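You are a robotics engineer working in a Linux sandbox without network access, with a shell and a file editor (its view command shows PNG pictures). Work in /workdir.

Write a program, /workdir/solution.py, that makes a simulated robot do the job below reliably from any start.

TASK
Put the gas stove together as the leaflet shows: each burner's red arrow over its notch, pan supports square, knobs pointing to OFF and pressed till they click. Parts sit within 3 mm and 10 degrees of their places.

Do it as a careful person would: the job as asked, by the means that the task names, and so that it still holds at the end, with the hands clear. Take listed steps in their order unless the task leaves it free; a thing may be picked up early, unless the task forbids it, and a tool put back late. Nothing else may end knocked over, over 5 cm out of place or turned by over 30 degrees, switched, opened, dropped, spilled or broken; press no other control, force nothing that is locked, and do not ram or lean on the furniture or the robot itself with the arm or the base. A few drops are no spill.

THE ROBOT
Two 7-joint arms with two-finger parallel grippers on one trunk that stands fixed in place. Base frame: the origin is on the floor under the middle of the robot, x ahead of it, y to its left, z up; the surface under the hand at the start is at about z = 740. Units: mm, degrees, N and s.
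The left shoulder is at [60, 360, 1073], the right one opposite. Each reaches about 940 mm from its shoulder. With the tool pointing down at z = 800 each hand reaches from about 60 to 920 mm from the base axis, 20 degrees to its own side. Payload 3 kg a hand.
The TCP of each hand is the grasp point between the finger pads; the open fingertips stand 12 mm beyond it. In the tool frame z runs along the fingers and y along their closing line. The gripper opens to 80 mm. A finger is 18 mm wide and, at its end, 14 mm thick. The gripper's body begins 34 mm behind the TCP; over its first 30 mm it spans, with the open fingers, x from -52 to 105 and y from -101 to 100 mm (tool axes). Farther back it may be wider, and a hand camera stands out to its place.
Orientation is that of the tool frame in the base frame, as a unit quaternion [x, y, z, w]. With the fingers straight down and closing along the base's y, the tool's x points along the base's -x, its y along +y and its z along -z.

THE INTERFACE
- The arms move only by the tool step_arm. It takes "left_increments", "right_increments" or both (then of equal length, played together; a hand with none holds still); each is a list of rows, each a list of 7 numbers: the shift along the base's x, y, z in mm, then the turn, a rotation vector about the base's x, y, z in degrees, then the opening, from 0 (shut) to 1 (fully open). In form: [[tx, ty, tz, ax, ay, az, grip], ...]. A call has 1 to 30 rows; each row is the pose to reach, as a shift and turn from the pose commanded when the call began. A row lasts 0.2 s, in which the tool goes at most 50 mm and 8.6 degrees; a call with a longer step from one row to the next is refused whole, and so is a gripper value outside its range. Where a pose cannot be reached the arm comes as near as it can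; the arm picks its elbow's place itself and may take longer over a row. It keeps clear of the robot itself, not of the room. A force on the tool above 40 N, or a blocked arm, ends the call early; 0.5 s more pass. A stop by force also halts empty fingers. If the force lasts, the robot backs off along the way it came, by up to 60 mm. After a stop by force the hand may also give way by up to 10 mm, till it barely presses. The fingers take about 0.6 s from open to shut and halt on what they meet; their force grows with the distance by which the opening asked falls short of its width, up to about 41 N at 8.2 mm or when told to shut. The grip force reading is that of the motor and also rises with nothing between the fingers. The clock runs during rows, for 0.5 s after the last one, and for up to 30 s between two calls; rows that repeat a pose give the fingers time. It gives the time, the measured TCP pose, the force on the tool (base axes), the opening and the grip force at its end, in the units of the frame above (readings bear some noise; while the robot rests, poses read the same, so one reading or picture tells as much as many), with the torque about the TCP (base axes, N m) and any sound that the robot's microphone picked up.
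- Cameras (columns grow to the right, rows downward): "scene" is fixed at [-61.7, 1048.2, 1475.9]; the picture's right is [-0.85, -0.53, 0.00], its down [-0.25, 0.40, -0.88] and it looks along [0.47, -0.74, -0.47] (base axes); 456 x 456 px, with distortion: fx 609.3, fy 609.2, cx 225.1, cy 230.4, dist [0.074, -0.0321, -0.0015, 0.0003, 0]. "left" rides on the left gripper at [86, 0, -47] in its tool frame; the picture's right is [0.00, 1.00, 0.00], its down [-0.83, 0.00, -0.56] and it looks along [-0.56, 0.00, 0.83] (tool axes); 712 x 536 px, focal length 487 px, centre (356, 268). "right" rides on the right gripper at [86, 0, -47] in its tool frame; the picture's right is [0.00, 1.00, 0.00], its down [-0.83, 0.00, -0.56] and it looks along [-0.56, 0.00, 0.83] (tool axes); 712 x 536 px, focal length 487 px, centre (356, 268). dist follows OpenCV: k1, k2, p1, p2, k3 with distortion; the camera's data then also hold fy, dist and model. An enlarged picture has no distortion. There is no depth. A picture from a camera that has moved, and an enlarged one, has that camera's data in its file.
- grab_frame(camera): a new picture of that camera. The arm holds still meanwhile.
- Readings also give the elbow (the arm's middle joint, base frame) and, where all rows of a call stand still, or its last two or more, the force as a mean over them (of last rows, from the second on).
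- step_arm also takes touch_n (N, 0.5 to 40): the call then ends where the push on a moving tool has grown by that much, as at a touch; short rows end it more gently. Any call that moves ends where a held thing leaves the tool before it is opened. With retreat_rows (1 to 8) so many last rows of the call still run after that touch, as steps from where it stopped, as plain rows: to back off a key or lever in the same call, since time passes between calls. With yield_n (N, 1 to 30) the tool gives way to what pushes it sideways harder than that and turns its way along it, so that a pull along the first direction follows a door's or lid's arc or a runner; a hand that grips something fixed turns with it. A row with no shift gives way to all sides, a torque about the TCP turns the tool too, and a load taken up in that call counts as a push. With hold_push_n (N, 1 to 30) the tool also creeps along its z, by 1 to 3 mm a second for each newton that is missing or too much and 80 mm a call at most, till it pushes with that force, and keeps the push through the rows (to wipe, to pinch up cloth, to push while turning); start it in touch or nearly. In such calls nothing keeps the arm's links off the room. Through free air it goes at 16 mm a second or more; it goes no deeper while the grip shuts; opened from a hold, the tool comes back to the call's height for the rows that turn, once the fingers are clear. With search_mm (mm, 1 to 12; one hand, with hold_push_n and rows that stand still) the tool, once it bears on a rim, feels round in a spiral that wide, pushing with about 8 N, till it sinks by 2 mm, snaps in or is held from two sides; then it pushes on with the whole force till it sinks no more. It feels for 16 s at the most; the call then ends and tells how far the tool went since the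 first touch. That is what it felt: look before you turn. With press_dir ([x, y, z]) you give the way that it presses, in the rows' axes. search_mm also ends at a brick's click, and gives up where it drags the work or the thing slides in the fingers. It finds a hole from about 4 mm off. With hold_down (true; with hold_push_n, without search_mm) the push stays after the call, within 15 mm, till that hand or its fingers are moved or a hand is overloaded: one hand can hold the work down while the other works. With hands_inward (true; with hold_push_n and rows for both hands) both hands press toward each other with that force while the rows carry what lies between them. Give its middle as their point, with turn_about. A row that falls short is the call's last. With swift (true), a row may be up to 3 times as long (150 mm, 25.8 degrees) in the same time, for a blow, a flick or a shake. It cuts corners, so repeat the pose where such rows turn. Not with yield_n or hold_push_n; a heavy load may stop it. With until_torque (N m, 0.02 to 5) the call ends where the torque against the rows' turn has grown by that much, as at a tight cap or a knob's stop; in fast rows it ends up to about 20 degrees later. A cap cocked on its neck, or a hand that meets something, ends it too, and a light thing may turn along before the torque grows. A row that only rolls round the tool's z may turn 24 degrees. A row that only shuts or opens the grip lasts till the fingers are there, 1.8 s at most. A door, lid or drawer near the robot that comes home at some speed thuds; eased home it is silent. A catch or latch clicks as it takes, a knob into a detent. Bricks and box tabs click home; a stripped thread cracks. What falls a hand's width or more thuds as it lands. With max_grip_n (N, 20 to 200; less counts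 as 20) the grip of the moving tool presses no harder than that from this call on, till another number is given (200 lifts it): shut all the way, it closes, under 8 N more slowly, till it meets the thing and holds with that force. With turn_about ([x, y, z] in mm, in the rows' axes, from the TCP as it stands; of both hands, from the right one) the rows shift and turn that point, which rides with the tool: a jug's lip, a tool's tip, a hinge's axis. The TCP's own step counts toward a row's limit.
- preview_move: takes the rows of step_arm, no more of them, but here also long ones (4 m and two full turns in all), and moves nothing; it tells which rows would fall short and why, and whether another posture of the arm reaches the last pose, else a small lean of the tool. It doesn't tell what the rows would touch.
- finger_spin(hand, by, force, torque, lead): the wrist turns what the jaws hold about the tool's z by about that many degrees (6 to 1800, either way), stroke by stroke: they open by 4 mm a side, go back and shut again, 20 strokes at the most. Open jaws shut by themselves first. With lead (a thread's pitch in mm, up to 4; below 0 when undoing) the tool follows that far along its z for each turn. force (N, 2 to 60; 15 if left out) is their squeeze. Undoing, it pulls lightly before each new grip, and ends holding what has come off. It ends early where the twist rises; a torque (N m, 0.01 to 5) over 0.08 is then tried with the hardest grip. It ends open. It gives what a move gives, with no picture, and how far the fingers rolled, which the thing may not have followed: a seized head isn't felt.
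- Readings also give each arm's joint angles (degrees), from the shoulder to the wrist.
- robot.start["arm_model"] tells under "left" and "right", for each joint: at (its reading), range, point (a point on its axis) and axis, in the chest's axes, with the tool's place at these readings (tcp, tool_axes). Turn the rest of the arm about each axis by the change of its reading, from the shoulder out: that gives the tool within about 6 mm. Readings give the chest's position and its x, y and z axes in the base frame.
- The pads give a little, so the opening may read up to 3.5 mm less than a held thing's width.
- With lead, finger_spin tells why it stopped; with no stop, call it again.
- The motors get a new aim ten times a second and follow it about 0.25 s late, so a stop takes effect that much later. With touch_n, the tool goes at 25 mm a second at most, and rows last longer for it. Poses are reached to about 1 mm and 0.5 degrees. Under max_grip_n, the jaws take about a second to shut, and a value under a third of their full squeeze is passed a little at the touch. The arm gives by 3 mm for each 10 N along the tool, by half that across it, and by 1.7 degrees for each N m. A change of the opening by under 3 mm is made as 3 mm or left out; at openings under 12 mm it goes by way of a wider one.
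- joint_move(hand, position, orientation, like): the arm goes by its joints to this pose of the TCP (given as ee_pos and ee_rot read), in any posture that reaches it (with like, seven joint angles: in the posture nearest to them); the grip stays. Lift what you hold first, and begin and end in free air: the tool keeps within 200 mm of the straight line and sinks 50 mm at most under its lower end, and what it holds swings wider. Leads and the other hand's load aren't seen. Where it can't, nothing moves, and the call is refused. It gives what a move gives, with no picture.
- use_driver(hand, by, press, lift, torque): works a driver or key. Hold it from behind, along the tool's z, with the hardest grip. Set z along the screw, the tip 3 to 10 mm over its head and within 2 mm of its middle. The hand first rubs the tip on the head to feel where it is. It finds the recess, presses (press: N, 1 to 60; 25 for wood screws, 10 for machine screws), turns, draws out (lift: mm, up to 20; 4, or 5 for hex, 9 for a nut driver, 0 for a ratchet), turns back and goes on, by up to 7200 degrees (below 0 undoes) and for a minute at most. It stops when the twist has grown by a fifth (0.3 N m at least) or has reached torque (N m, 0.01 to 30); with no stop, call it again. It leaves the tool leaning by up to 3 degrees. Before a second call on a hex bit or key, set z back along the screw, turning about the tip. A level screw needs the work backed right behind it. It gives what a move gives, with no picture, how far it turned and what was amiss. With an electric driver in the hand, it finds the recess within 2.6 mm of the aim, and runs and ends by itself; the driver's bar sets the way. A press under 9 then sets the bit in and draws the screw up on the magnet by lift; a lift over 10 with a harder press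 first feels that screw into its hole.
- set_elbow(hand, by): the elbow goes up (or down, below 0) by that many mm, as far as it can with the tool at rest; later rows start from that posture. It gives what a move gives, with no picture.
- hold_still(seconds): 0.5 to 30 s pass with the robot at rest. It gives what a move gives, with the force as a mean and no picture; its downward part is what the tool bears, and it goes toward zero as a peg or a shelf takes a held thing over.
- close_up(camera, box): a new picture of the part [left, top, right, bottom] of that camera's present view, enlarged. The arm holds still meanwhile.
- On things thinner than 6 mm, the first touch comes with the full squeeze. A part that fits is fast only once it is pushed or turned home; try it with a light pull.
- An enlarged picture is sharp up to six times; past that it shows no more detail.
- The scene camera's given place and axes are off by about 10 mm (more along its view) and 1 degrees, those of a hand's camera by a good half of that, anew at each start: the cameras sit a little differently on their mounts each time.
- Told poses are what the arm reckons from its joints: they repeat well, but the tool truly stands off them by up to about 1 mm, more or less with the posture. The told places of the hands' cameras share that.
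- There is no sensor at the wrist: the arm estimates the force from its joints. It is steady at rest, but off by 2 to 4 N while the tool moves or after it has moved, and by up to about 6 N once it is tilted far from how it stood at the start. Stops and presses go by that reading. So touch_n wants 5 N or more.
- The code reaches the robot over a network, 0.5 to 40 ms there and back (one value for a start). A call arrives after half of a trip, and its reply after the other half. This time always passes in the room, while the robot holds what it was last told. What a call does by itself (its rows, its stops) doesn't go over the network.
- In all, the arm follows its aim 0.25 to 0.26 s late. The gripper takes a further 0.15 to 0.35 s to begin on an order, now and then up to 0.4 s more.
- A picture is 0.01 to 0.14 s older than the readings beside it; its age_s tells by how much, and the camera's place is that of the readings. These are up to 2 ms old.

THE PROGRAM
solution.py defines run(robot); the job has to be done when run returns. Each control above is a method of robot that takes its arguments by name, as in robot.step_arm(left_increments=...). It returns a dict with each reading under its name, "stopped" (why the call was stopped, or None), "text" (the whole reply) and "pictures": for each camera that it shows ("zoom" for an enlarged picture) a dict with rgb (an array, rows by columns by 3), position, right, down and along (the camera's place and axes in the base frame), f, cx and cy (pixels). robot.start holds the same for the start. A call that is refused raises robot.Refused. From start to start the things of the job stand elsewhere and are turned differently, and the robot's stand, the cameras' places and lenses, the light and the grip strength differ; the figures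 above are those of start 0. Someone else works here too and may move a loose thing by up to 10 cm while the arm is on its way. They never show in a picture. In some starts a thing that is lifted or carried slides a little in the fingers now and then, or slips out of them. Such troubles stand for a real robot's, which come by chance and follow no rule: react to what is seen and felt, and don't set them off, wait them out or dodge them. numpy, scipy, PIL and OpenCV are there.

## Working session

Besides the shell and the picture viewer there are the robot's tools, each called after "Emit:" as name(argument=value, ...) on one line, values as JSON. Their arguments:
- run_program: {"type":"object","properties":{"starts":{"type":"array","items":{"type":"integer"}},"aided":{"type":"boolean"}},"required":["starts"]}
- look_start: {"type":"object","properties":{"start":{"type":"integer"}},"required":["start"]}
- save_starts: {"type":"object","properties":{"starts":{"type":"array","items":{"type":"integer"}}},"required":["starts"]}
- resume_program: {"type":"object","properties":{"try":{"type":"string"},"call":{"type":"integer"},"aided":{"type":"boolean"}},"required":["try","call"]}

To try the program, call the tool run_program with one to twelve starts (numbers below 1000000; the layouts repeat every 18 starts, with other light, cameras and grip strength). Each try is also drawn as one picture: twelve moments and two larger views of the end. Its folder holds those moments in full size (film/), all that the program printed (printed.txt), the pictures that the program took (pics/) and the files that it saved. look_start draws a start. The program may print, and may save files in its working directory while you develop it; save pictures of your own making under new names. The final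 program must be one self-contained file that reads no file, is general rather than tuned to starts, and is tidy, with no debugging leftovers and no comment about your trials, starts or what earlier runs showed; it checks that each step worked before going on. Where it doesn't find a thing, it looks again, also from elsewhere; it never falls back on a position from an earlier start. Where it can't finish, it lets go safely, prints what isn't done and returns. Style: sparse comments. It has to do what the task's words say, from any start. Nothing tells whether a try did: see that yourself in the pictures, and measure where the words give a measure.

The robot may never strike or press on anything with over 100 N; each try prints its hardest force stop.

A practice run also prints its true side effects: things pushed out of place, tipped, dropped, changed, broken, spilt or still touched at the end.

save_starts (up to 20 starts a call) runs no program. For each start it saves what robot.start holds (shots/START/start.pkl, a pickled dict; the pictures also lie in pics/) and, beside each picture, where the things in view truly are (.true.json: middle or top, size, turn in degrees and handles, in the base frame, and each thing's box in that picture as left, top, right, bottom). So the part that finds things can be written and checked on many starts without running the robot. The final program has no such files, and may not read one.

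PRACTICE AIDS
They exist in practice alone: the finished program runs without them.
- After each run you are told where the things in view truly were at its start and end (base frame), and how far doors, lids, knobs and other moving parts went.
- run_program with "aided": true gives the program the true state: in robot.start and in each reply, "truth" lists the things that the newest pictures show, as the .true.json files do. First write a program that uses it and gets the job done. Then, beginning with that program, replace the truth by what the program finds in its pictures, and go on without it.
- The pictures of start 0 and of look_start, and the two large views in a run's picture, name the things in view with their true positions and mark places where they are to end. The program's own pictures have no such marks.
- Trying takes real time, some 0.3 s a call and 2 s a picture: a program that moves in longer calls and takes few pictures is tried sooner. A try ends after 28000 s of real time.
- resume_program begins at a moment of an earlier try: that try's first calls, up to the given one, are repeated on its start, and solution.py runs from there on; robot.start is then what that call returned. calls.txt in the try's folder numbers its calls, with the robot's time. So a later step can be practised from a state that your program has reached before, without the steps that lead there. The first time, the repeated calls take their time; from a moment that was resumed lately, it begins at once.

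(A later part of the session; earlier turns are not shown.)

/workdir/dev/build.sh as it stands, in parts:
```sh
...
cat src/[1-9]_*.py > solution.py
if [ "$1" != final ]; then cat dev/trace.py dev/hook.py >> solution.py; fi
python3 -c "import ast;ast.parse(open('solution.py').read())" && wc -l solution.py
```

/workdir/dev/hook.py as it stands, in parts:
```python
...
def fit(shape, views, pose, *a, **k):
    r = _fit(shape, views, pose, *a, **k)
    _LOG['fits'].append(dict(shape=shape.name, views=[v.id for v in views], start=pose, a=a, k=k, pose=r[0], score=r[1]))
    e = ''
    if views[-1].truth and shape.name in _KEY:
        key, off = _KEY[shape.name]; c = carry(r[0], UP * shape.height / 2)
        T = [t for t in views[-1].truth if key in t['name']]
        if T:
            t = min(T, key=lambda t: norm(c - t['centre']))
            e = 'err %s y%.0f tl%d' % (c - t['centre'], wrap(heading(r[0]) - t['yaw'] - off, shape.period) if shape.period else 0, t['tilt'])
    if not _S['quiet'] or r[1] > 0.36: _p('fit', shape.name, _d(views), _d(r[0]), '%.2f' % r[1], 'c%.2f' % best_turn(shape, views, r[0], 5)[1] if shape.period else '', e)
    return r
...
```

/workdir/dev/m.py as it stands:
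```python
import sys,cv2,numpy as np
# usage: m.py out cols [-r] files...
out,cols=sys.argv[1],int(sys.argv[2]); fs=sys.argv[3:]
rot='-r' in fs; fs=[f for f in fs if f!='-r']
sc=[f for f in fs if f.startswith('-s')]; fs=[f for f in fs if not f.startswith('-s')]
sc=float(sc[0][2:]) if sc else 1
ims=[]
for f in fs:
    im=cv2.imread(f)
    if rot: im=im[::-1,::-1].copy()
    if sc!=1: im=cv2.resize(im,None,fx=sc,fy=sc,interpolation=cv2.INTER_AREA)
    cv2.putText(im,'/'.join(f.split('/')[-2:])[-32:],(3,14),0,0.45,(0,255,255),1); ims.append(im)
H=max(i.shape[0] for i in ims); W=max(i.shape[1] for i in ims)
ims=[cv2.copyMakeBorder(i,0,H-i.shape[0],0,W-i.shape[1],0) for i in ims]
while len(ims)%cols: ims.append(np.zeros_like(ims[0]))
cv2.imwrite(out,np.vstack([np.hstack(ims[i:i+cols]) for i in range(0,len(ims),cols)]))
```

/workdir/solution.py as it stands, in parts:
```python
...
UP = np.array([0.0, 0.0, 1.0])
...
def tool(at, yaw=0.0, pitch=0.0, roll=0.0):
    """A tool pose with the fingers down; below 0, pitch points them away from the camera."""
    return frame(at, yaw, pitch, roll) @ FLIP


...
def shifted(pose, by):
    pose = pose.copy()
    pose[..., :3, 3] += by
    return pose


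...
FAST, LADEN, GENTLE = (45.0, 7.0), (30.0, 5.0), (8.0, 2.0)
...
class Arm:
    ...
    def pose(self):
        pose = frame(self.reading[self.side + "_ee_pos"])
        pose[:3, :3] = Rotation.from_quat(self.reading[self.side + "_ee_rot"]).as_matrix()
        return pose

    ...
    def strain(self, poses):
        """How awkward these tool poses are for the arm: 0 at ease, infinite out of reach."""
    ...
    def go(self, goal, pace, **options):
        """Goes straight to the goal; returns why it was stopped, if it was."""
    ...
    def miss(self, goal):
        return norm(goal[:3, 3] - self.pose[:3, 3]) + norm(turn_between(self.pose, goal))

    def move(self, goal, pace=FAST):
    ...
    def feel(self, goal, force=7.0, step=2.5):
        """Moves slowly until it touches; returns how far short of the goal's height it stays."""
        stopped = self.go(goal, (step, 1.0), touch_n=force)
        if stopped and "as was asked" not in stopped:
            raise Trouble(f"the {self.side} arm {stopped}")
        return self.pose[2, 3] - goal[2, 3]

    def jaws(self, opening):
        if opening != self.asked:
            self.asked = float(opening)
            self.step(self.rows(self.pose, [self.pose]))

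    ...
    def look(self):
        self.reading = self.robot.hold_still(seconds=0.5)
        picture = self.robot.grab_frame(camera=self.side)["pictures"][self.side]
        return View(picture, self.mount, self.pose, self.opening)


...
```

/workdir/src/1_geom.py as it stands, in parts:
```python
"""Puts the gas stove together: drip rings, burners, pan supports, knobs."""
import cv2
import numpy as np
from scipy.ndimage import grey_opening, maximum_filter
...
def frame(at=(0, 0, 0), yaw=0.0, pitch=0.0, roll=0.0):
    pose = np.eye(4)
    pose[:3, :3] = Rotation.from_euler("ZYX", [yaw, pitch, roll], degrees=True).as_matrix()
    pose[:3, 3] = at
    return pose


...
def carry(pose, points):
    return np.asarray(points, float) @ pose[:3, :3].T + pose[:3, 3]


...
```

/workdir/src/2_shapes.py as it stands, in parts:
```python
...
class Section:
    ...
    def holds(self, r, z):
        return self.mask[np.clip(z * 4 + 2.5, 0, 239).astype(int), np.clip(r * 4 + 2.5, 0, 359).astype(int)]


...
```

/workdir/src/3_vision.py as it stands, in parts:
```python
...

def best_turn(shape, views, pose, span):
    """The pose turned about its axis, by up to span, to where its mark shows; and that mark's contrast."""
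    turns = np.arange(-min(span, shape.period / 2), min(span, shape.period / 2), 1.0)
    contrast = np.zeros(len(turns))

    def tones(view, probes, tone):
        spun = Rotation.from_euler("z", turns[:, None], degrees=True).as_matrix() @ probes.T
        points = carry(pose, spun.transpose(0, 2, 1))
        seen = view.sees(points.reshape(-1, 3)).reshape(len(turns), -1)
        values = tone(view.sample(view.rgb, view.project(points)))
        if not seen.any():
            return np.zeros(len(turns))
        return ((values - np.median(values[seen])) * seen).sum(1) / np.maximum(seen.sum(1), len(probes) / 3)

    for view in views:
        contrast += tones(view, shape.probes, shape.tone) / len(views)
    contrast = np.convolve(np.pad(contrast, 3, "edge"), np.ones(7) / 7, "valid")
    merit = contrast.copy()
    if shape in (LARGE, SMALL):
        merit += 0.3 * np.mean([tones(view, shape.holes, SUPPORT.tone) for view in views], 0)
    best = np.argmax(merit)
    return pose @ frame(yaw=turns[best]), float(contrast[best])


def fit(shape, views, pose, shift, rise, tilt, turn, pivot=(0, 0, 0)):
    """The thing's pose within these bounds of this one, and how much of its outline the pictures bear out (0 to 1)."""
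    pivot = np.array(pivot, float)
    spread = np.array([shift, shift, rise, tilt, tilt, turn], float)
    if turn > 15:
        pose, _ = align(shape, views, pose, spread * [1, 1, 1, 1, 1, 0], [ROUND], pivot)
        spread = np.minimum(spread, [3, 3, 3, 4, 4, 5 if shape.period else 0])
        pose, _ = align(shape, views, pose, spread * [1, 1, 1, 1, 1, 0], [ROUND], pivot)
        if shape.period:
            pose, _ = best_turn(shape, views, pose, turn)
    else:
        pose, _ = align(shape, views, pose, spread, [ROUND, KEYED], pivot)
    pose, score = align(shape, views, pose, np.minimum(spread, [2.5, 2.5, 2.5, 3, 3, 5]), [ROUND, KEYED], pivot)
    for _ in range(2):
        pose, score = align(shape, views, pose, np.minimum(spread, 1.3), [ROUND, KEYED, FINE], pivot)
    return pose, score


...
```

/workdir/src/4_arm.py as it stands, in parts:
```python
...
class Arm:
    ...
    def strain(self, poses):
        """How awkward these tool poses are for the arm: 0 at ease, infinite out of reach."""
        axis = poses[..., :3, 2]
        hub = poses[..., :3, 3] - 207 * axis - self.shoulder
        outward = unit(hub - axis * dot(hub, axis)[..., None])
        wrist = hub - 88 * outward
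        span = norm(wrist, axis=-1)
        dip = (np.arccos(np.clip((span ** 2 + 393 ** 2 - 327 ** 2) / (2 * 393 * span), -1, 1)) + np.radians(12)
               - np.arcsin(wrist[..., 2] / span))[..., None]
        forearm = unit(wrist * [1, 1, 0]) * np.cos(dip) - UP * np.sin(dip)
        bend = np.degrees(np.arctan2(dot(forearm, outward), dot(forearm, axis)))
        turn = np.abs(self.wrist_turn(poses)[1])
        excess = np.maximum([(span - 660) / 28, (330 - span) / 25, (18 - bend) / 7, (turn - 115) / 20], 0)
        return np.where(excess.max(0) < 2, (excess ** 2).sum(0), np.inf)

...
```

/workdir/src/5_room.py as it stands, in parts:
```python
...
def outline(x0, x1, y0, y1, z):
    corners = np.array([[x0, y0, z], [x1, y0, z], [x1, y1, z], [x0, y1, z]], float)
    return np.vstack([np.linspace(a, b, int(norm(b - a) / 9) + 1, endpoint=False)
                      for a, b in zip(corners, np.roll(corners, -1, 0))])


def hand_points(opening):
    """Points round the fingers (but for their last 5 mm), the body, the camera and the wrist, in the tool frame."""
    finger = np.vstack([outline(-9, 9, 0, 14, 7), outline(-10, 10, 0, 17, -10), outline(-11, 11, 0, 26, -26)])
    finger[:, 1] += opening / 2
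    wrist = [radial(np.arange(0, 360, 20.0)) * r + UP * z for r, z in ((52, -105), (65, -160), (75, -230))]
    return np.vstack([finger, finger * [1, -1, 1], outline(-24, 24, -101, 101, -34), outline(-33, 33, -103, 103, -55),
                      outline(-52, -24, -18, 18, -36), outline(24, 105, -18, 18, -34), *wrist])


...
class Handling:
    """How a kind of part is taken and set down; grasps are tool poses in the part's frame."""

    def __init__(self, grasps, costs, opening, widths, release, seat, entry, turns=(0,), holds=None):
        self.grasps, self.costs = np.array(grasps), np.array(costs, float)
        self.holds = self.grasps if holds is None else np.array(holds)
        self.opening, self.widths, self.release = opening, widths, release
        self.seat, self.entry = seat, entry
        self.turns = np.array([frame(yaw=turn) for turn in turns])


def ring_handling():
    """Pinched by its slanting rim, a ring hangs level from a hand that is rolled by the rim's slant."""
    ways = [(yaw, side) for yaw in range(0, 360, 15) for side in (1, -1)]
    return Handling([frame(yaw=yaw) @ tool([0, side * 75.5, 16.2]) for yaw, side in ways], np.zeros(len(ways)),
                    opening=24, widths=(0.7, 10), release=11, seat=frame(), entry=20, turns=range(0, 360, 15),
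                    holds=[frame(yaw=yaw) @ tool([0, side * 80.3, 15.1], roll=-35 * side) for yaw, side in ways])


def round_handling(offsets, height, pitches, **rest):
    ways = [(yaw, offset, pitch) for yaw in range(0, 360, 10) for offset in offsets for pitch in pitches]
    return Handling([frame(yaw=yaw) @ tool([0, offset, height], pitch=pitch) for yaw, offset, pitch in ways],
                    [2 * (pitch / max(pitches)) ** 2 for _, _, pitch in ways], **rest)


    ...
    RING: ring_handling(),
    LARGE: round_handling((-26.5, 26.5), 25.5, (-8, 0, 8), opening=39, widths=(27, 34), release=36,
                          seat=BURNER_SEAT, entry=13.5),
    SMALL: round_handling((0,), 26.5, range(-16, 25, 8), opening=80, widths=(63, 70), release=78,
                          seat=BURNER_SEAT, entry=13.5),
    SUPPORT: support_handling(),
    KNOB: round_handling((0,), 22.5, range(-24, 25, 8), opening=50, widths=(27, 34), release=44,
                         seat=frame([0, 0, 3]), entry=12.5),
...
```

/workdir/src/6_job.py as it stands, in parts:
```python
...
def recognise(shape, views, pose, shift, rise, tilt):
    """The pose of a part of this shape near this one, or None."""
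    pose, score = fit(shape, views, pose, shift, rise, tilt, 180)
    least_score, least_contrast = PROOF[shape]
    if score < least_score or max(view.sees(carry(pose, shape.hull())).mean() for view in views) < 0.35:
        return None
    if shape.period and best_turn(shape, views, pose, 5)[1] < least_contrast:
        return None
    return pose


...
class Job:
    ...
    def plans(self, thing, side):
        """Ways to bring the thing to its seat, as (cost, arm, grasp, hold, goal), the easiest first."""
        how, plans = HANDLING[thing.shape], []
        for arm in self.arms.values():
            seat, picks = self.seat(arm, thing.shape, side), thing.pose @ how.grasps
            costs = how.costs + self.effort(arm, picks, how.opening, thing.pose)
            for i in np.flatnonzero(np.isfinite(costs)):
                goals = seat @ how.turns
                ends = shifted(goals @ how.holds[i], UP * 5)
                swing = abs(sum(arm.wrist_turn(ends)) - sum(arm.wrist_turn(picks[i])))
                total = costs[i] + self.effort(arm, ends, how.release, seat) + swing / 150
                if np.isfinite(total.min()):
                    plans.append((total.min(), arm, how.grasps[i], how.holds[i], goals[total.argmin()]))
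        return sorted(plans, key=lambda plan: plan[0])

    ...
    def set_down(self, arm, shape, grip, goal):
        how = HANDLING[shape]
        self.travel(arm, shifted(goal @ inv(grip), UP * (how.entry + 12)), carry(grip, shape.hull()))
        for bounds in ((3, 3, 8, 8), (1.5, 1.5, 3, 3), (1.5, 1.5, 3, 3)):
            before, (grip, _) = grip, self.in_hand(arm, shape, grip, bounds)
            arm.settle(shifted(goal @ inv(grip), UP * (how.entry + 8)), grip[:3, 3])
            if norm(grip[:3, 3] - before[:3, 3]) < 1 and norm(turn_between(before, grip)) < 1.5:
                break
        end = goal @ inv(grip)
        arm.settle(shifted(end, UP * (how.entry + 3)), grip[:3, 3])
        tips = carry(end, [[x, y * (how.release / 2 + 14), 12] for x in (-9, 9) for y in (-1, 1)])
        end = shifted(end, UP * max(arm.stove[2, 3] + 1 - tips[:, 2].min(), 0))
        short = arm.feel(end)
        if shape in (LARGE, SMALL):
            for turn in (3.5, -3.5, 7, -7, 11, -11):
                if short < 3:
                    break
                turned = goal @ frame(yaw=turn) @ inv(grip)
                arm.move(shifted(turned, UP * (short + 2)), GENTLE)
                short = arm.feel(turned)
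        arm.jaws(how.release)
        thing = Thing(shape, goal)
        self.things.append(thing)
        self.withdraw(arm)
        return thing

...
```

Emit:
run_program(starts=[1], aided=true)

```text
start 1: the program ran to its end; ended at 201 s after 135 calls; force stops 0; side effects: none; picture: runs/007_start1/film.png
truly, at the start (base frame, mm): burner drip ring middle [525.0, 309.0, 746.0], turned -37.0 degrees; large brass burner middle [422.0, 55.0, 754.0], turned -11.0 degrees; pan support middle [782.0, 279.0, 765.0], turned 140.0 degrees; burner drip ring middle [508.0, -593.0, 746.0], turned 124.0 degrees; small brass burner middle [415.0, -329.0, 754.0], turned 65.0 degrees; pan support middle [777.0, -509.0, 765.0], turned -146.0 degrees; gas knob middle [399.0, -224.0, 752.0], turned 22.0 degrees; gas knob middle [439.0, -64.0, 752.0], turned -32.0 degrees; gas stove middle [652.0, -100.0, 784.0], turned -90.0 degrees
truly, at the end (base frame, mm): burner drip ring middle [673.0, 28.0, 814.0], turned -38.0 degrees; large brass burner middle [422.0, 55.0, 754.0], turned -11.0 degrees; pan support middle [782.0, 279.0, 765.0], turned 140.0 degrees; burner drip ring middle [508.0, -593.0, 746.0], turned 124.0 degrees; small brass burner middle [415.0, -329.0, 754.0], turned 65.0 degrees; pan support middle [777.0, -509.0, 765.0], turned -146.0 degrees; gas knob middle [399.0, -224.0, 752.0], turned 22.0 degrees; gas knob middle [439.0, -64.0, 752.0], turned -32.0 degrees
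2 err [ 0.2 -0.3 -0.4] y0 tl0
 130  84   fit knob (V84) [422.3 54.9 739.0 y-13.7 l0.0] 0.44 c-0.05 err [-16.7 118.9  -1. ] y-72 tl0
 130  84   fit knob (V84) [439.2 -64.7 739.4 y58.4 l0.0] 0.74 c0.02 err [ 0.2 -0.7 -0.6] y0 tl0
 140  90   fit pan support (V90) [781.6 278.7 740.5 y-40.5 l0.1] 0.84 c0.02 err [-0.4 -0.3  1. ] y-1 tl0
 140  90   fit pan support (V90) [538.9 309.6 739.4 y45.1 l0.0] 0.36 c-0.01 err [-243.1   30.6   -0.1] y-5 tl0
 140  90  fit_part drip ring 1
 140  90   choose drip ring 1
 140  91   choose -> (drip ring[525.9 308.8 739.6 y0.1 l0.0] left <37.8 65.4 16.2 y-30 p0 r0> <40.2 69.5 15.1 y-30 p0 r-35> [673.1 27.6 807.9 y-0.1 l0.0])
 140  91   approach left drip ring[525.9 308.8 739.6 y0.1 l0.0] <37.8 65.4 16.2 y-30 p0 r0>
 148  95    fit drip ring (V95) [525.3 308.8 739.8 y0.1 l0.0] 0.81  err [ 0.3 -0.2 -0.2] y0 tl0
 150  98    fit drip ring (V98) [525.4 308.8 740.2 y0.1 l0.1] 0.88  err [ 0.4 -0.2  0.2] y0 tl0
 150  98   approach -> True
 150  98   take left drip ring[525.4 308.8 740.2 y0.1 l0.1] <37.8 65.4 16.2 y-30 p0 r0> <40.2 69.5 15.1 y-30 p0 r-35>
 155 101    feel short -0.3 lat [-0.  -0.1] F [0.1, -0.4, 1.1]  q [-2, 29, 0, 134, 0, 16, -32]
 156 102    shut 5.9 39.3
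 159 103   set_down left drip ring <-0.0 -57.1 58.4 y-25 p-17 r-31> [673.1 27.6 807.9 y-0.1 l0.0]
 165 108    fit drip ring (V108) [667.9 29.4 841.8 y-3.5 l1.6] 0.78  err [ 0.  -0.5 -0.2] y0 tl2
 168 111    fit drip ring (V111) [673.5 28.6 836.0 y-0.3 l0.3] 0.76  err [ 0.5 -0.4 -0. ] y0 tl0
 173 115    feel short -0.3 lat [ 0.6 -0.1] F [0.9, -0.5, -0.6]  q [0, 52, 21, 81, 19, 59, -25]
 178 118   inspect left drip ring[673.1 27.6 807.9 y-0.1 l0.0] 1
 184 124    fit drip ring (V121 V124) [673.1 27.2 808.0 y-0.1 l0.1] 0.75  err [ 0.1 -0.8 -0. ] y0 tl0
 184 124   inspect -> True
 184 124  fit_part drip ring -1
 184 124   choose drip ring -1
drip ring: no way to bring a drip ring to its place
 184 124  let_go
 186 126  fit_part drip ring -1
 186 126   choose drip ring -1
drip ring: no way to bring a drip ring to its place
 186 126  let_go
 189 128  fit_part drip ring -1
 189 128   choose drip ring -1
drip ring: no way to bring a drip ring to its place
 189 128  let_go
 192 130  fit_part drip ring -1
 192 130   choose drip ring -1
drip ring: no way to bring a drip ring to its place
 192 130  let_go
 194 132  fit_part drip ring -1
 194 132   choose drip ring -1
drip ring: no way to bring a drip ring to its place
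 194 132  let_go
gave up on a drip ring
 200 135  END real 155s
```

```bash
cd /workdir && head -40 runs/007_start1/printed.txt | cut -c1-200; ls runs/007_start1/pics/*.png | tr '\n' ' '; wc -l src/*
```

```text
   6   4  calibrate left
  32  23   cal [4.86, -2.1, -0.6, -0.59, 0.22, 0.12] [544.9 -100.3 808.4 y-0.1 l0.0] 0.10 6
  36  26   fit socket (V26) [673.1 27.6 807.9 y-0.1 l0.0] 0.76  
  36  26  calibrate right
  64  45   cal [2.28, -3.82, 3.29, -0.05, 0.01, -0.28] [544.2 -100.5 807.3 y0.1 l0.0] 0.09 6
  68  48   fit socket (V48) [672.7 27.6 806.9 y0.1 l0.0] 0.77  
  71  51   fit socket (V51) [672.4 -228.5 807.1 y0.1 l0.0] 0.79  
  71  51  survey
  75  54   fit small burner (V54) [414.5 -329.1 739.1 y-25.3 l0.0] 0.90 c-0.01 err [-0.5 -0.1 -0.9] y-0 tl0
  75  54   fit knob (V54) [398.6 -224.6 738.7 y113.0 l0.0] 0.70 c0.00 err [-0.4 -0.6 -1.2] y1 tl0
  75  54   fit knob (V54) [438.6 -64.0 738.9 y58.9 l0.0] 0.68 c0.00 err [-0.4 -0.  -1.1] y1 tl0
  75  54   fit knob (V54) [413.8 -327.0 739.3 y-158.9 l0.0] 0.40 c0.05 err [  14.8 -103.    -0.7] y89 tl0
  80  57   fit drip ring (V57) [507.7 -593.7 738.9 y0.1 l0.0] 0.64  err [-0.3 -0.7 -1.1] y0 tl0
  80  57   fit small burner (V57) [413.9 -328.6 739.2 y-25.3 l0.0] 0.92 c-0.01 err [-1.1  0.4 -0.8] y-0 tl0
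  80  57   fit pan support (V57) [777.2 -508.5 739.1 y34.2 l0.0] 0.84 c0.06 err [ 0.2  0.5 -0.4] y0 tl0
  80  57   fit knob (V57) [410.7 -325.5 739.3 y121.4 l0.0] 0.41 c0.52 err [  11.7 -101.5   -0.6] y9 tl0
  85  60   fit pan support (V60) [776.7 -509.2 738.6 y34.4 l0.0] 0.83 c0.03 err [-0.3 -0.2 -0.9] y0 tl0
  85  60   fit pan support (V60) [521.4 -601.6 739.6 y11.5 l0.0] 0.37 c0.09 err [-255.6  -92.6    0.1] y-22 tl0
  94  64   fit drip ring (V64) [525.9 308.8 739.6 y0.1 l0.0] 0.84  err [ 0.9 -0.2 -0.4] y0 tl0
  94  64   fit large burner (V64) [422.1 54.7 740.1 y-100.9 l0.0] 0.93 c-0.02 err [ 0.1 -0.3  0.1] y0 tl0
  94  64   fit knob (V64) [439.1 -65.0 739.2 y57.9 l0.0] 0.76 c0.03 err [ 0.1 -1.  -0.8] y-0 tl0
  94  64   fit knob (V64) [398.8 -225.9 739.3 y-179.9 l0.0] 0.58 c0.00 err [-0.2 -1.9 -0.6] y68 tl0
  99  67   fit pan support (V67) [782.4 277.8 739.5 y-40.6 l0.0] 0.87 c0.02 err [ 0.4 -1.2  0. ] y-1 tl0
 104  70   fit pan support (V70) [781.6 278.2 739.6 y-40.6 l0.0] 0.85 c-0.07 err [-0.4 -0.8  0.1] y-1 tl0
 113  74   fit small burner (V74) [414.1 -329.3 738.9 y-25.3 l0.0] 0.90 c-0.01 err [-0.9 -0.3 -1.1] y-0 tl0
 113  74   fit knob (V74) [398.2 -225.2 739.0 y112.0 l0.0] 0.67 c0.01 err [-0.8 -1.2 -1. ] y0 tl0
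 113  74   fit knob (V74) [414.7 -325.3 739.6 y75.5 l0.0] 0.38 c-0.22 err [  15.7 -101.3   -0.4] y-36 tl0
 113  74   fit knob (V74) [438.4 -64.2 739.8 y-142.7 l0.0] 0.52 c-0.01 err [-0.5 -0.2 -0.2] y159 tl0
 122  80   fit pan support (V80) [776.8 -508.7 738.6 y34.4 l0.0] 0.78 c-0.12 err [-0.2  0.3 -0.9] y0 tl0
 130  84   fit large burner (V84) [422.2 54.7 739.6 y-100.9 l0.0] 0.98 c-0.02 err [ 0.2 -0.3 -0.4] y0 tl0
 130  84   fit knob (V84) [422.3 54.9 739.0 y-13.7 l0.0] 0.44 c-0.05 err [-16.7 118.9  -1. ] y-72 tl0
 130  84   fit knob (V84) [439.2 -64.7 739.4 y58.4 l0.0] 0.74 c0.02 err [ 0.2 -0.7 -0.6] y0 tl0
 140  90   fit pan support (V90) [781.6 278.7 740.5 y-40.5 l0.1] 0.84 c0.02 err [-0.4 -0.3  1. ] y-1 tl0
 140  90   fit pan support (V90) [538.9 309.6 739.4 y45.1 l0.0] 0.36 c-0.01 err [-243.1   30.6   -0.1] y-5 tl0
 140  90  fit_part drip ring 1
 140  90   choose drip ring 1
 140  91   choose -> (drip ring[525.9 308.8 739.6 y0.1 l0.0] left <37.8 65.4 16.2 y-30 p0 r0> <40.2 69.5 15.1 y-30 p0 r-35> [673.1 27.6 807.9 y-0.1 l0.0])
 140  91   approach left drip ring[525.9 308.8 739.6 y0.1 l0.0] <37.8 65.4 16.2 y-30 p0 r0>
 148  95    fit drip ring (V95) [525.3 308.8 739.8 y0.1 l0.0] 0.81  err [ 0.3 -0.2 -0.2] y0 tl0
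 150  98    fit drip ring (V98) [525.4 308.8 740.2 y0.1 l0.1] 0.88  err [ 0.4 -0.2  0.2] y0 tl0
runs/007_start1/pics/000_left.png runs/007_start1/pics/000_right.png runs/007_start1/pics/000_scene.png runs/007_start1/pics/005_right.png runs/007_start1/pics/010_left.png runs/007_start1/pics/013_left.png runs/007_start1/pics/017_left.png runs/007_start1/pics/020_left.png runs/007_start1/pics/024_left.png runs/007_start1/pics/027_left.png runs/007_start1/pics/031_left.png runs/007_start1/pics/036_right.png runs/007_start1/pics/040_right.png runs/007_start1/pics/044_right.png runs/007_start1/pics/047_right.png runs/007_start1/pics/051_right.png runs/007_start1/pics/054_right.png runs/007_start1/pics/058_right.png runs/007_start1/pics/061_right.png runs/007_start1/pics/065_right.png runs/007_start1/pics/069_right.png runs/007_start1/pics/073_right.png runs/007_start1/pics/078_left.png runs/007_start1/pics/082_left.png runs/007_start1/pics/086_left.png runs/007_start1/pics/091_right.png runs/007_start1/pics/095_right.png runs/007_start1/pics/098_right.png runs/007_start1/pics/103_left.png runs/007_start1/pics/107_left.png runs/007_start1/pics/110_left.png runs/007_start1/pics/116_left.png runs/007_start1/pics/120_left.png runs/007_start1/pics/131_left.png runs/007_start1/pics/135_left.png runs/007_start1/pics/146_left.png runs/007_start1/pics/149_left.png    74 src/1_geom.py
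  146 src/2_shapes.py
  242 src/3_vision.py
  149 src/4_arm.py
   84 src/5_room.py
  331 src/6_job.py
 1026 total
```

```bash
cd /workdir && cat > dev/e5.py <<'E'

def run(robot):
    np.set_printoptions(precision=1, suppress=True)
    L, R = Arm(robot, 'left'), Arm(robot, 'right')
    def st(a, tag, g):
        print(tag, a.pose[:3, 3], 'miss %.1f' % a.miss(g), a.reading[a.side + '_joint angles'], a.reading[a.side + '_contact_force'], 'strain', a.strain(g), (a.reading['stopped'] or '')[:40])
    L.move(L.rest)
    R.jaws(20)
    for D, yaw in ((42, 0), (28, 0), (20, 0), (70, 90), (97, 90)):
        g = tool([508 - D, -255, 800], yaw); R.move(shifted(g, UP * 30)); R.move(g)
        g = tool([508 - D, -255, 757], yaw); R.feel(g, step=2); st(R, 'probe %d %d' % (D, yaw), g); R.move(shifted(g, UP * 60))
    R.move(tool([440, -270, 900]))
    for at in ([440, -270, 790], [370, -420, 790]):
        for yaw, pitch in ((0, 0), (0, -12), (0, -24), (20, -12), (-20, -12)):
            g = tool(at, yaw, pitch); R.go(shifted(g, UP * 90), FAST); R.go(g, LADEN); st(R, 'low %d %d' % (yaw, pitch), g)
            g = shifted(g, [1, 3, 0]); R.go(g, LADEN); st(R, '    ', g); R.go(shifted(g, UP * 90), FAST)
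        g = tool([600, -300, 950]); R.go(g, FAST); st(R, 'back', g)
    R.move(tool([500, -100, 1000], 0))
    L.move(tool([500, 230, 940], -90, -45)); v = L.look(); print(v.pose, R.pose)
    R.move(tool([500, -100, 1000], 90)); v = L.look()
E
cat src/[1-9]_*.py dev/e5.py > solution.py
```

```text
(no output)
```

Emit:
run_program(starts=[0], aided=true)

```text
start 0: the program crashed; ended at 29 s after 13 calls; force stops 1, the hardest at 40 N; side effects: none; picture: runs/008_start0/film.png
truly, at the start (base frame, mm): burner drip ring middle [537.0, 312.0, 746.0], turned 48.0 degrees; large brass burner middle [421.0, 36.0, 754.0], turned -175.0 degrees; pan support middle [802.0, 285.0, 765.0], turned 158.0 degrees; burner drip ring middle [501.0, -533.0, 746.0], turned 46.0 degrees; small brass burner middle [429.0, -334.0, 754.0], turned -79.0 degrees; pan support middle [806.0, -512.0, 765.0], turned -77.0 degrees; gas knob middle [445.0, -168.0, 752.0], turned 60.0 degrees; gas knob middle [466.0, -80.0, 752.0], turned 124.0 degrees; gas stove middle [652.0, -150.0, 784.0], turned -90.0 degrees; stove leaflet middle [937.0, -125.0, 873.0], turned -94.0 degrees
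truly, at the end (base frame, mm): burner drip ring middle [537.0, 312.0, 746.0], turned 48.0 degrees; large brass burner middle [421.0, 36.0, 754.0], turned -175.0 degrees; pan support middle [802.0, 285.0, 765.0], turned 158.0 degrees; burner drip ring middle [501.0, -533.0, 746.0], turned 46.0 degrees; small brass burner middle [429.0, -334.0, 754.0], turned -79.0 degrees; pan support middle [806.0, -512.0, 765.0], turned -77.0 degrees; gas knob middle [445.0, -168.0, 752.0], turned 60.0 degrees; gas knob middle [466.0, -80.0, 752.0], turned 124.0 degrees; gas stove middle [652.0, -150.0, 784.0], turned -90.0 degrees
probe 42 0 [ 466.4 -254.9  762.8] miss 6.0 [12.0, 21.4, 1.6, 150.0, -4.2, 8.4, 17.7] [-0.3, -1.3, 1.2] strain 2.0818639153688836 stopped in row 22 (right hand): the forc
probe 28 0 [ 480.9 -254.9  763.1] miss 6.5 [11.7, 22.5, 1.5, 147.5, -4.1, 9.8, 17.2] [-0.7, -0.7, 0.6] strain 1.5372270866737197 stopped in row 23 (right hand): the forc
Traceback (most recent call last):
  File "solution.py", line 1037, in run
    g = tool([508 - D, -255, 757], yaw); R.feel(g, step=2); st(R, 'probe %d %d' % (D, yaw), g); R.move(shifted(g, UP * 60))
                                         ~~~~~~^^^^^^^^^^^
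  File "solution.py", line 583, in feel
    raise Trouble(f"the {self.side} arm {stopped}")
<run_path>.Trouble: the right arm stopped in row 22 (right hand): the force on the tool passed its limit at 40 N (the readings are from after the stop); the commanded pose is now the measured one
```

```bash
cd /workdir && sed -i 's/((42, 0), (28, 0), (20, 0), (70, 90), (97, 90))/((70, 90),)/' dev/e5.py && cat src/[1-9]_*.py dev/e5.py > solution.py
```

```text
(no output)
```

Emit:
run_program(starts=[0], aided=true)

```text
start 0: the program ran to its end; ended at 97 s after 56 calls; force stops 0; side effects: none; picture: runs/009_start0/film.png
truly, at the start (base frame, mm): burner drip ring middle [537.0, 312.0, 746.0], turned 48.0 degrees; large brass burner middle [421.0, 36.0, 754.0], turned -175.0 degrees; pan support middle [802.0, 285.0, 765.0], turned 158.0 degrees; burner drip ring middle [501.0, -533.0, 746.0], turned 46.0 degrees; small brass burner middle [429.0, -334.0, 754.0], turned -79.0 degrees; pan support middle [806.0, -512.0, 765.0], turned -77.0 degrees; gas knob middle [445.0, -168.0, 752.0], turned 60.0 degrees; gas knob middle [466.0, -80.0, 752.0], turned 124.0 degrees; gas stove middle [652.0, -150.0, 784.0], turned -90.0 degrees; stove leaflet middle [937.0, -125.0, 873.0], turned -94.0 degrees
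truly, at the end (base frame, mm): burner drip ring middle [537.0, 312.0, 746.0], turned 48.0 degrees; large brass burner middle [421.0, 36.0, 754.0], turned -175.0 degrees; pan support middle [802.0, 285.0, 765.0], turned 158.0 degrees; burner drip ring middle [501.0, -533.0, 746.0], turned 46.0 degrees; small brass burner middle [429.0, -334.0, 754.0], turned -79.0 degrees; pan support middle [806.0, -512.0, 765.0], turned -77.0 degrees; gas knob middle [445.0, -168.0, 752.0], turned 60.0 degrees; gas knob middle [466.0, -80.0, 752.0], turned 124.0 degrees; gas stove middle [652.0, -150.0, 784.0], turned -90.0 degrees
0.6 [27.6, 19.0, -26.2, 152.1, -78.2, -7.6, 82.4] [-0.7, 0.0, -0.3] strain inf 
     [ 440.1 -267.1  789.4] miss 1.4 [25.5, 18.6, -23.7, 152.4, -76.4, -7.2, 80.7] [-0.4, -1.1, -0.5] strain inf 
low 0 -24 [ 439.4 -269.5  789.6] miss 1.3 [-62.2, 34.3, 60.0, 152.6, -124.0, 29.0, 108.5] [0.0, -0.8, 0.2] strain inf 
     [ 441.9 -267.2  789.8] miss 1.1 [-66.1, 39.0, 63.2, 153.1, -123.6, 33.3, 105.7] [-0.7, -0.4, -1.1] strain inf 
low 20 -12 [ 440.1 -269.3  789.3] miss 1.2 [-61.8, 34.6, 56.6, 151.0, -97.3, 21.7, 62.5] [-0.2, -0.3, 0.8] strain inf 
     [ 440.7 -267.4  790.8] miss 1.2 [-61.7, 34.4, 56.9, 151.0, -96.7, 21.8, 62.4] [-0.1, -1.0, 0.3] strain inf 
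low -20 -12 [ 440.2 -269.6  790.1] miss 0.8 [-134.1, -17.2, 151.5, 161.2, -2.6, -5.8, 42.1] [-0.8, -0.4, 1.2] strain inf 
     [ 440.8 -267.8  790.4] miss 1.3 [-136.0, -16.9, 153.2, 161.0, -3.3, -5.5, 41.8] [-0.9, -0.9, -0.6] strain inf 
back [ 599.6 -299.9  950. ] miss 0.4 [-65.8, 30.4, 75.4, 125.0, -37.7, 53.2, 32.3] [-0.7, 0.0, -1.7] strain 0.0 
low 0 0 [ 370.1 -420.5  789.6] miss 0.8 [-64.8, 12.6, 39.5, 164.7, -54.5, 9.8, 28.1] [0.6, 1.4, 0.0] strain inf 
     [ 371.1 -417.8  789.5] miss 1.3 [-63.3, 12.6, 38.3, 164.5, -56.1, 9.6, 30.2] [1.1, 0.5, -0.3] strain inf 
low 0 -12 [ 370.5 -419.8  789.9] miss 0.9 [-3.5, 14.0, 4.4, 153.0, 131.5, -1.4, -130.8] [0.1, -0.7, 0.6] strain inf 
     [ 371.  -417.6  789.7] miss 0.9 [-2.9, 14.0, 4.2, 152.9, 131.9, -1.5, -130.8] [-0.4, -1.7, 0.5] strain inf 
low 0 -24 [ 370.  -419.6  790. ] miss 0.8 [-14.2, 10.7, 5.1, 155.7, 163.4, 10.2, -172.4] [-1.1, 0.4, -0.2] strain inf 
     [ 371.  -417.6  789.8] miss 1.0 [-9.8, 10.7, 1.7, 155.7, 163.0, 10.4, -170.5] [-1.0, -0.3, 0.1] strain inf 
low 20 -12 [ 369.8 -420.1  790.2] miss 0.9 [-23.8, 13.4, 23.4, 155.3, 119.0, -1.1, -140.8] [0.0, -0.9, 0.8] strain inf 
     [ 371.1 -417.2  789.9] miss 0.8 [-27.0, 14.1, 27.7, 155.5, 114.9, -2.7, -135.6] [0.3, 0.3, 0.9] strain inf 
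low -20 -12 [ 369.7 -420.6  790.6] miss 1.0 [-39.4, 16.3, 39.8, 170.9, 43.2, -20.7, -24.6] [-1.1, -0.9, 1.7] strain inf 
     [ 370.8 -416.5  789.9] miss 0.7 [-38.4, 16.6, 39.7, 170.7, 44.0, -20.8, -24.4] [-0.2, -2.1, 0.1] strain inf 
back [ 601.  -300.5  950.5] miss 1.5 [-107.3, -22.4, 111.7, 125.7, 27.6, 49.1, -13.0] [-1.4, -0.3, 1.5] strain 0.0 
[[  1.   -0.    0.  498.6]
 [  0.   -0.2  -1.  324.5]
 [  0.    1.   -0.2 913.1]
 [  0.    0.    0.    1. ]] [[ -1.    0.    0.  499.1]
 [  0.    1.    0.  -99.3]
 [ -0.    0.   -1.  999.9]
 [  0.    0.    0.    1. ]]
```

```bash
cd /workdir && head -5 runs/009_start0/printed.txt; python3 dev/m.py dev/a.png 2 $(ls runs/009_start0/pics/*left.png | tail -2)
```

```text
probe 70 90 [ 438.9 -254.9  773.7] miss 17.0 [12.3, 17.3, 2.2, 155.2, -3.7, 7.5, -71.7] [-0.5, -2.2, 2.3] strain 3.4984338728058493 stopped in row 17 (right hand): the forc
low 0 0 [ 440.1 -270.4  789.6] miss 1.0 [10.5, 13.7, 2.2, 156.3, -1.9, 10.3, 14.4] [-1.2, -0.5, 1.2] strain 1.7945661293962898 
     [ 441.2 -266.8  790.2] miss 0.7 [10.9, 13.7, 2.2, 155.9, -1.9, 10.6, 14.9] [-0.7, -1.3, 0.4] strain 1.6570081802217635 
low 0 -12 [ 440.3 -270.   789.9] miss 0.6 [27.6, 19.0, -26.2, 152.1, -78.2, -7.6, 82.4] [-0.7, 0.0, -0.3] strain inf 
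     [ 440.1 -267.1  789.4] miss 1.4 [25.5, 18.6, -23.7, 152.4, -76.4, -7.2, 80.7] [-0.4, -1.1, -0.5] strain inf 
```

View /workdir/dev/a.png

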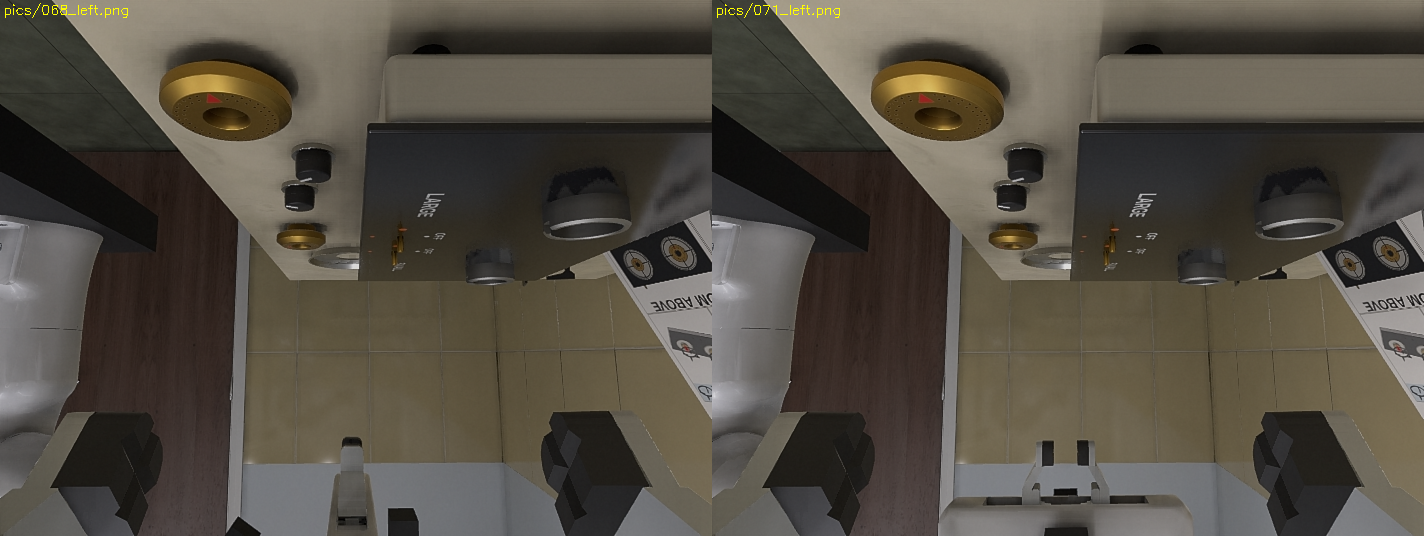

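```bash
cd /workdir && python3 - <<'E'
def sub(p,*pairs):
    s=open(p).read()
    for a,b in zip(pairs[::2],pairs[1::2]):
        assert a in s,(p,a); s=s.replace(a,b)
    open(p,'w').write(s)
sub('src/3_vision.py',
 'def best_turn(shape, views, pose, span):','def best_turn(shape, views, pose):',
 'turned about its axis, by up to span, to where','turned about its axis to where',
 'np.arange(-min(span, shape.period / 2), min(span, shape.period / 2), 1.0)','np.arange(-shape.period / 2, shape.period / 2)',
 'np.pad(contrast, 3, "edge")','np.pad(contrast, 3, "wrap")',
 'best_turn(shape, views, pose, turn)','best_turn(shape, views, pose)')
sub('src/6_job.py','best_turn(shape, views, pose, 5)','best_turn(shape, views, pose)',
 'ends = shifted(goals @ how.holds[i], UP * 5)','ends = shifted(goals @ how.holds[i], UP * how.drop)',
 '''        tips = carry(end, [[x, y * (how.release / 2 + 14), 12] for x in (-9, 9) for y in (-1, 1)])
        end = shifted(end, UP * max(arm.stove[2, 3] + 1 - tips[:, 2].min(), 0))
        short = arm.feel(end)
''','''        short = arm.feel(shifted(end, UP * how.drop))
''')
sub('dev/hook.py','best_turn(shape, views, r[0], 5)','best_turn(shape, views, r[0])')
sub('src/4_arm.py','''        excess = np.maximum([(span - 660) / 28, (330 - span) / 25, (18 - bend) / 7, (turn - 115) / 20], 0)
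        return np.where(excess.max(0) < 2, (excess ** 2).sum(0), np.inf)''','''        excess = np.maximum([(span - 660) / 28, (300 - span) / 25, (turn - 115) / 20], 0)
        return np.where(excess.max(0) < 2, (excess ** 2).sum(0) + np.clip((17 - bend) / 5, 0, 4) ** 2, np.inf)''')
sub('src/5_room.py','''    return np.vstack([finger, finger * [1, -1, 1], outline(-24, 24, -101, 101, -34), outline(-33, 33, -103, 103, -55),
                      outline(-52, -24, -18, 18, -36), outline(24, 105, -18, 18, -34), *wrist])''',
'''    return np.vstack([finger, finger * [1, -1, 1], outline(-21, 21, -101, 101, -34), outline(-28, 28, -103, 103, -55),
                      outline(-52, -28, -18, 18, -45), outline(55, 105, -18, 18, -45), *wrist])''',
 'seat, entry, turns=(0,), holds=None):','seat, entry, drop=0, turns=(0,), holds=None):',
 'self.seat, self.entry = seat, entry','self.seat, self.entry, self.drop = seat, entry, drop',
 'seat=frame(), entry=20, turns','seat=frame(), entry=20, drop=7, turns',
 '''def round_handling(offsets, height, pitches, **rest):
    ways = [(yaw, offset, pitch) for yaw in range(0, 360, 10) for offset in offsets for pitch in pitches]
    return Handling([frame(yaw=yaw) @ tool([0, offset, height], pitch=pitch) for yaw, offset, pitch in ways],
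                    [2 * (pitch / max(pitches)) ** 2 for _, _, pitch in ways], **rest)''',
'''def round_handling(offsets, heights, pitches, **rest):
    ways = list(product(range(0, 360, 10), offsets, heights, pitches))
    return Handling([frame(yaw=yaw) @ tool([0, offset, z], pitch=pitch) for yaw, offset, z, pitch in ways],
                    [2 * (pitch / max(pitches)) ** 2 + (z - heights[0]) / 2 for _, _, z, pitch in ways], **rest)''',
 '(-26.5, 26.5), 25.5,','(-26.5, 26.5), (25.5, 28),','(0,), 26.5,','(0,), (26, 28),','(0,), 22.5,','(0,), (23, 27),')
sub('src/1_geom.py','import cv2\n','from itertools import product\n\nimport cv2\n')
E
cd dev && python3 t4.py | cut -c1-200; ./build.sh
```

```text
0 3s rL 3.4 -27/0>-30/0 | rR 3.3 1/0>-0/0 | bR 0.6 15/0>100/0 | bR 0.3 1/8>-10/8 | sL 0.1 -22/-12>-0/-12 | sR 0.1 13/-12>-0/-12 | kL 1.5 0/0>-150/0 | kL 3.9 -176/8>-30/8
1 5s rL 3.4 -37/0>-30/0 | rR 3.4 19/0>15/0 | bL 0.5 19/0>-60/0 | bR 2.1 -25/8>180/8 | sL 0.3 -40/-12>-0/-12 | sR 0.2 34/-12>-0/-12 | kL 2.5 -2/0>-60/0 | kL 1.8 -58/-8>-170/-8
2 3s rR 3.4 46/0>30/0 | rR 3.4 -27/0>-30/0 | bR 0.5 -2/0>70/0 | bR 0.5 -16/8>20/8 | sL 0.1 -21/-12>0/-12 | sR 2.5 -1/-30>90/-30 | kL 0.1 -14/0>0/0 | kR 1.8 74/-8>20/-8
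3 3s rL 3.4 3/0>-0/0 | rR 3.3 -31/0>-30/0 | bL 0.8 -21/0>50/0 | bR 0.9 -3/8>100/8 | sL 0.1 -14/-12>-0/-12 | sR 0.4 47/-12>90/-12 | kL 1.7 163/16>-100/16 | kL 1.5 -8/-16>-90/-16
4 3s rL 3.3 2/0>-0/0 | rR 3.3 -14/0>-15/0 | bR 0.2 15/0>50/0 | bR 3.2 31/0>-50/0 | sL 0.1 -77/-12>-90/-12 | sR 0.0 -0/-12>-0/-12 | kL 0.9 -18/0>-150/0 | kL 5.0 157/24>-160/24
5 3s rL 3.5 -56/0>-30/0 | rR 3.4 -18/0>-15/0 | bL 0.3 18/0>-20/0 | bR 2.4 37/8>120/8 | sL 0.2 -113/-12>-90/-12 | sR 0.2 -32/-12>-0/-12 | kR 1.5 21/8>170/8 | kL 5.2 -5/-8>-150/-8
6 3s rL 3.5 -33/0>-15/0 | rR 3.4 -21/0>-15/-0 | bR 0.2 3/0>-30/0 | bR 1.3 1/8>160/8 | sL 0.2 -120/-12>-90/-12 | sR 0.0 87/-12>90/-12 | kR 1.2 15/0>180/0 | kR 0.9 -18/0>110/0
7 3s rR 3.6 48/0>30/0 | rR 3.3 -15/0>-15/0 | bR 0.3 -1/0>50/0 | bR 0.7 34/8>-20/8 | sL 0.2 -123/-12>-90/-12 | sR 1.5 21/-24>90/-24 | kR 0.9 -23/8>70/8 | kR 2.3 9/0>100/0
8 4s rL 3.4 -40/0>-30/0 | rR 3.7 30/0>30/0 | bL 0.1 -29/0>-40/0 | bR 7.3 -3/0>80/0 | sL 0.1 -17/-12>0/-12 | sR 0.1 82/-12>90/-12 | kL 1.2 3/0>-160/0 | kL 1.0 156/0>-60/0
9 3s rL 3.4 -4/0>-0/0 | rR 3.4 -34/0>-30/0 | bL 1.2 22/0>-120/0 | bR 0.9 31/8>130/8 | sL 0.2 -31/-12>-0/-12 | sR 2.3 24/-30>90/-30 | kL 1.0 6/0>-150/0 | kL 3.2 17/-16>-100/-16
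10 3s rL 3.5 -59/0>-30/-0 | rR 3.3 32/0>30/0 | bR 0.9 -153/0>70/0 | bR 0.6 -3/8>50/8 | sL 0.1 -104/-12>-90/-12 | sR 0.1 101/-12>90/-12 | kL 0.0 3/0>0/0 | kL 2.5 174/16>-150/16
11 4s rL 3.4 -33/0>-30/0 | rR 3.4 -20/0>-15/0 | bR 0.2 156/0>180/0 | bR 8.0 169/0>80/0 | sL 0.2 -27/-12>-0/-12 | sR 0.2 26/-12>0/-12 | kL 0.3 -31/0>20/0 | kL 2.6 -27/-8>30/-8
12 2s rR 3.4 37/0>30/0 | rR 3.3 -29/0>-30/0 | bR 0.2 -1/0>-30/0 | bR 0.5 -20/8>20/8 | sL 0.3 -128/-12>-90/-12 | sR 0.1 -14/-12>-0/-12 | kL 0.5 -3/-8>10/-8 | kL 1.4 -5/-16>-40/-16
13 3s rL 3.4 -19/0>-15/0 | rR 3.4 -37/0>-30/0 | bR 1.1 16/0>180/0 | bR 1.4 -18/8>160/8 | sL 0.1 -9/-12>0/-12 | sR 3.6 35/-36>90/-36 | kL 1.4 -166/16>160/16 | kL 1.5 22/-8>-90/-8
14 3s rL 3.9 -73/0>-30/0 | rR 3.4 20/0>15/0 | bR 0.4 126/0>180/0 | bR 0.6 -2/8>50/8 | sL 0.1 -81/-12>-90/-12 | sR 0.1 75/-12>90/-12 | kL 0.1 -18/0>0/0 | kL 0.4 4/0>-60/0
15 4s rR 3.5 55/0>30/0 | rR 3.4 -21/0>-15/-0 | bR 0.6 20/0>110/0 | bR 1.6 -22/8>160/8 | sL 0.3 -130/-12>-90/-12 | sR 0.3 42/-12>-0/-12 | kL 0.5 -22/0>30/0 | kR 1.2 -19/8>130/8
16 3s rR 3.4 36/0>30/0 | rR 3.4 21/0>15/0 | bR 1.1 -12/0>150/0 | bR 0.7 -12/8>-70/8 | sL 0.3 -128/-12>-90/-12 | sR 0.3 36/-12>-0/-12 | kL 1.2 -10/0>180/0 | kR 9.4 -3/0>160/0
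17 3s rL 3.5 -50/0>-30/0 | rR 3.4 -3/0>0/0 | bR 1.2 -23/0>160/0 | bR 0.7 2/8>-30/8 | sL 0.2 -115/-12>-90/-12 | sR 0.1 71/-12>90/-12 | kL 1.2 16/0>-170/0 | kL 3.8 177/8>-20/8
1125 solution.py
```

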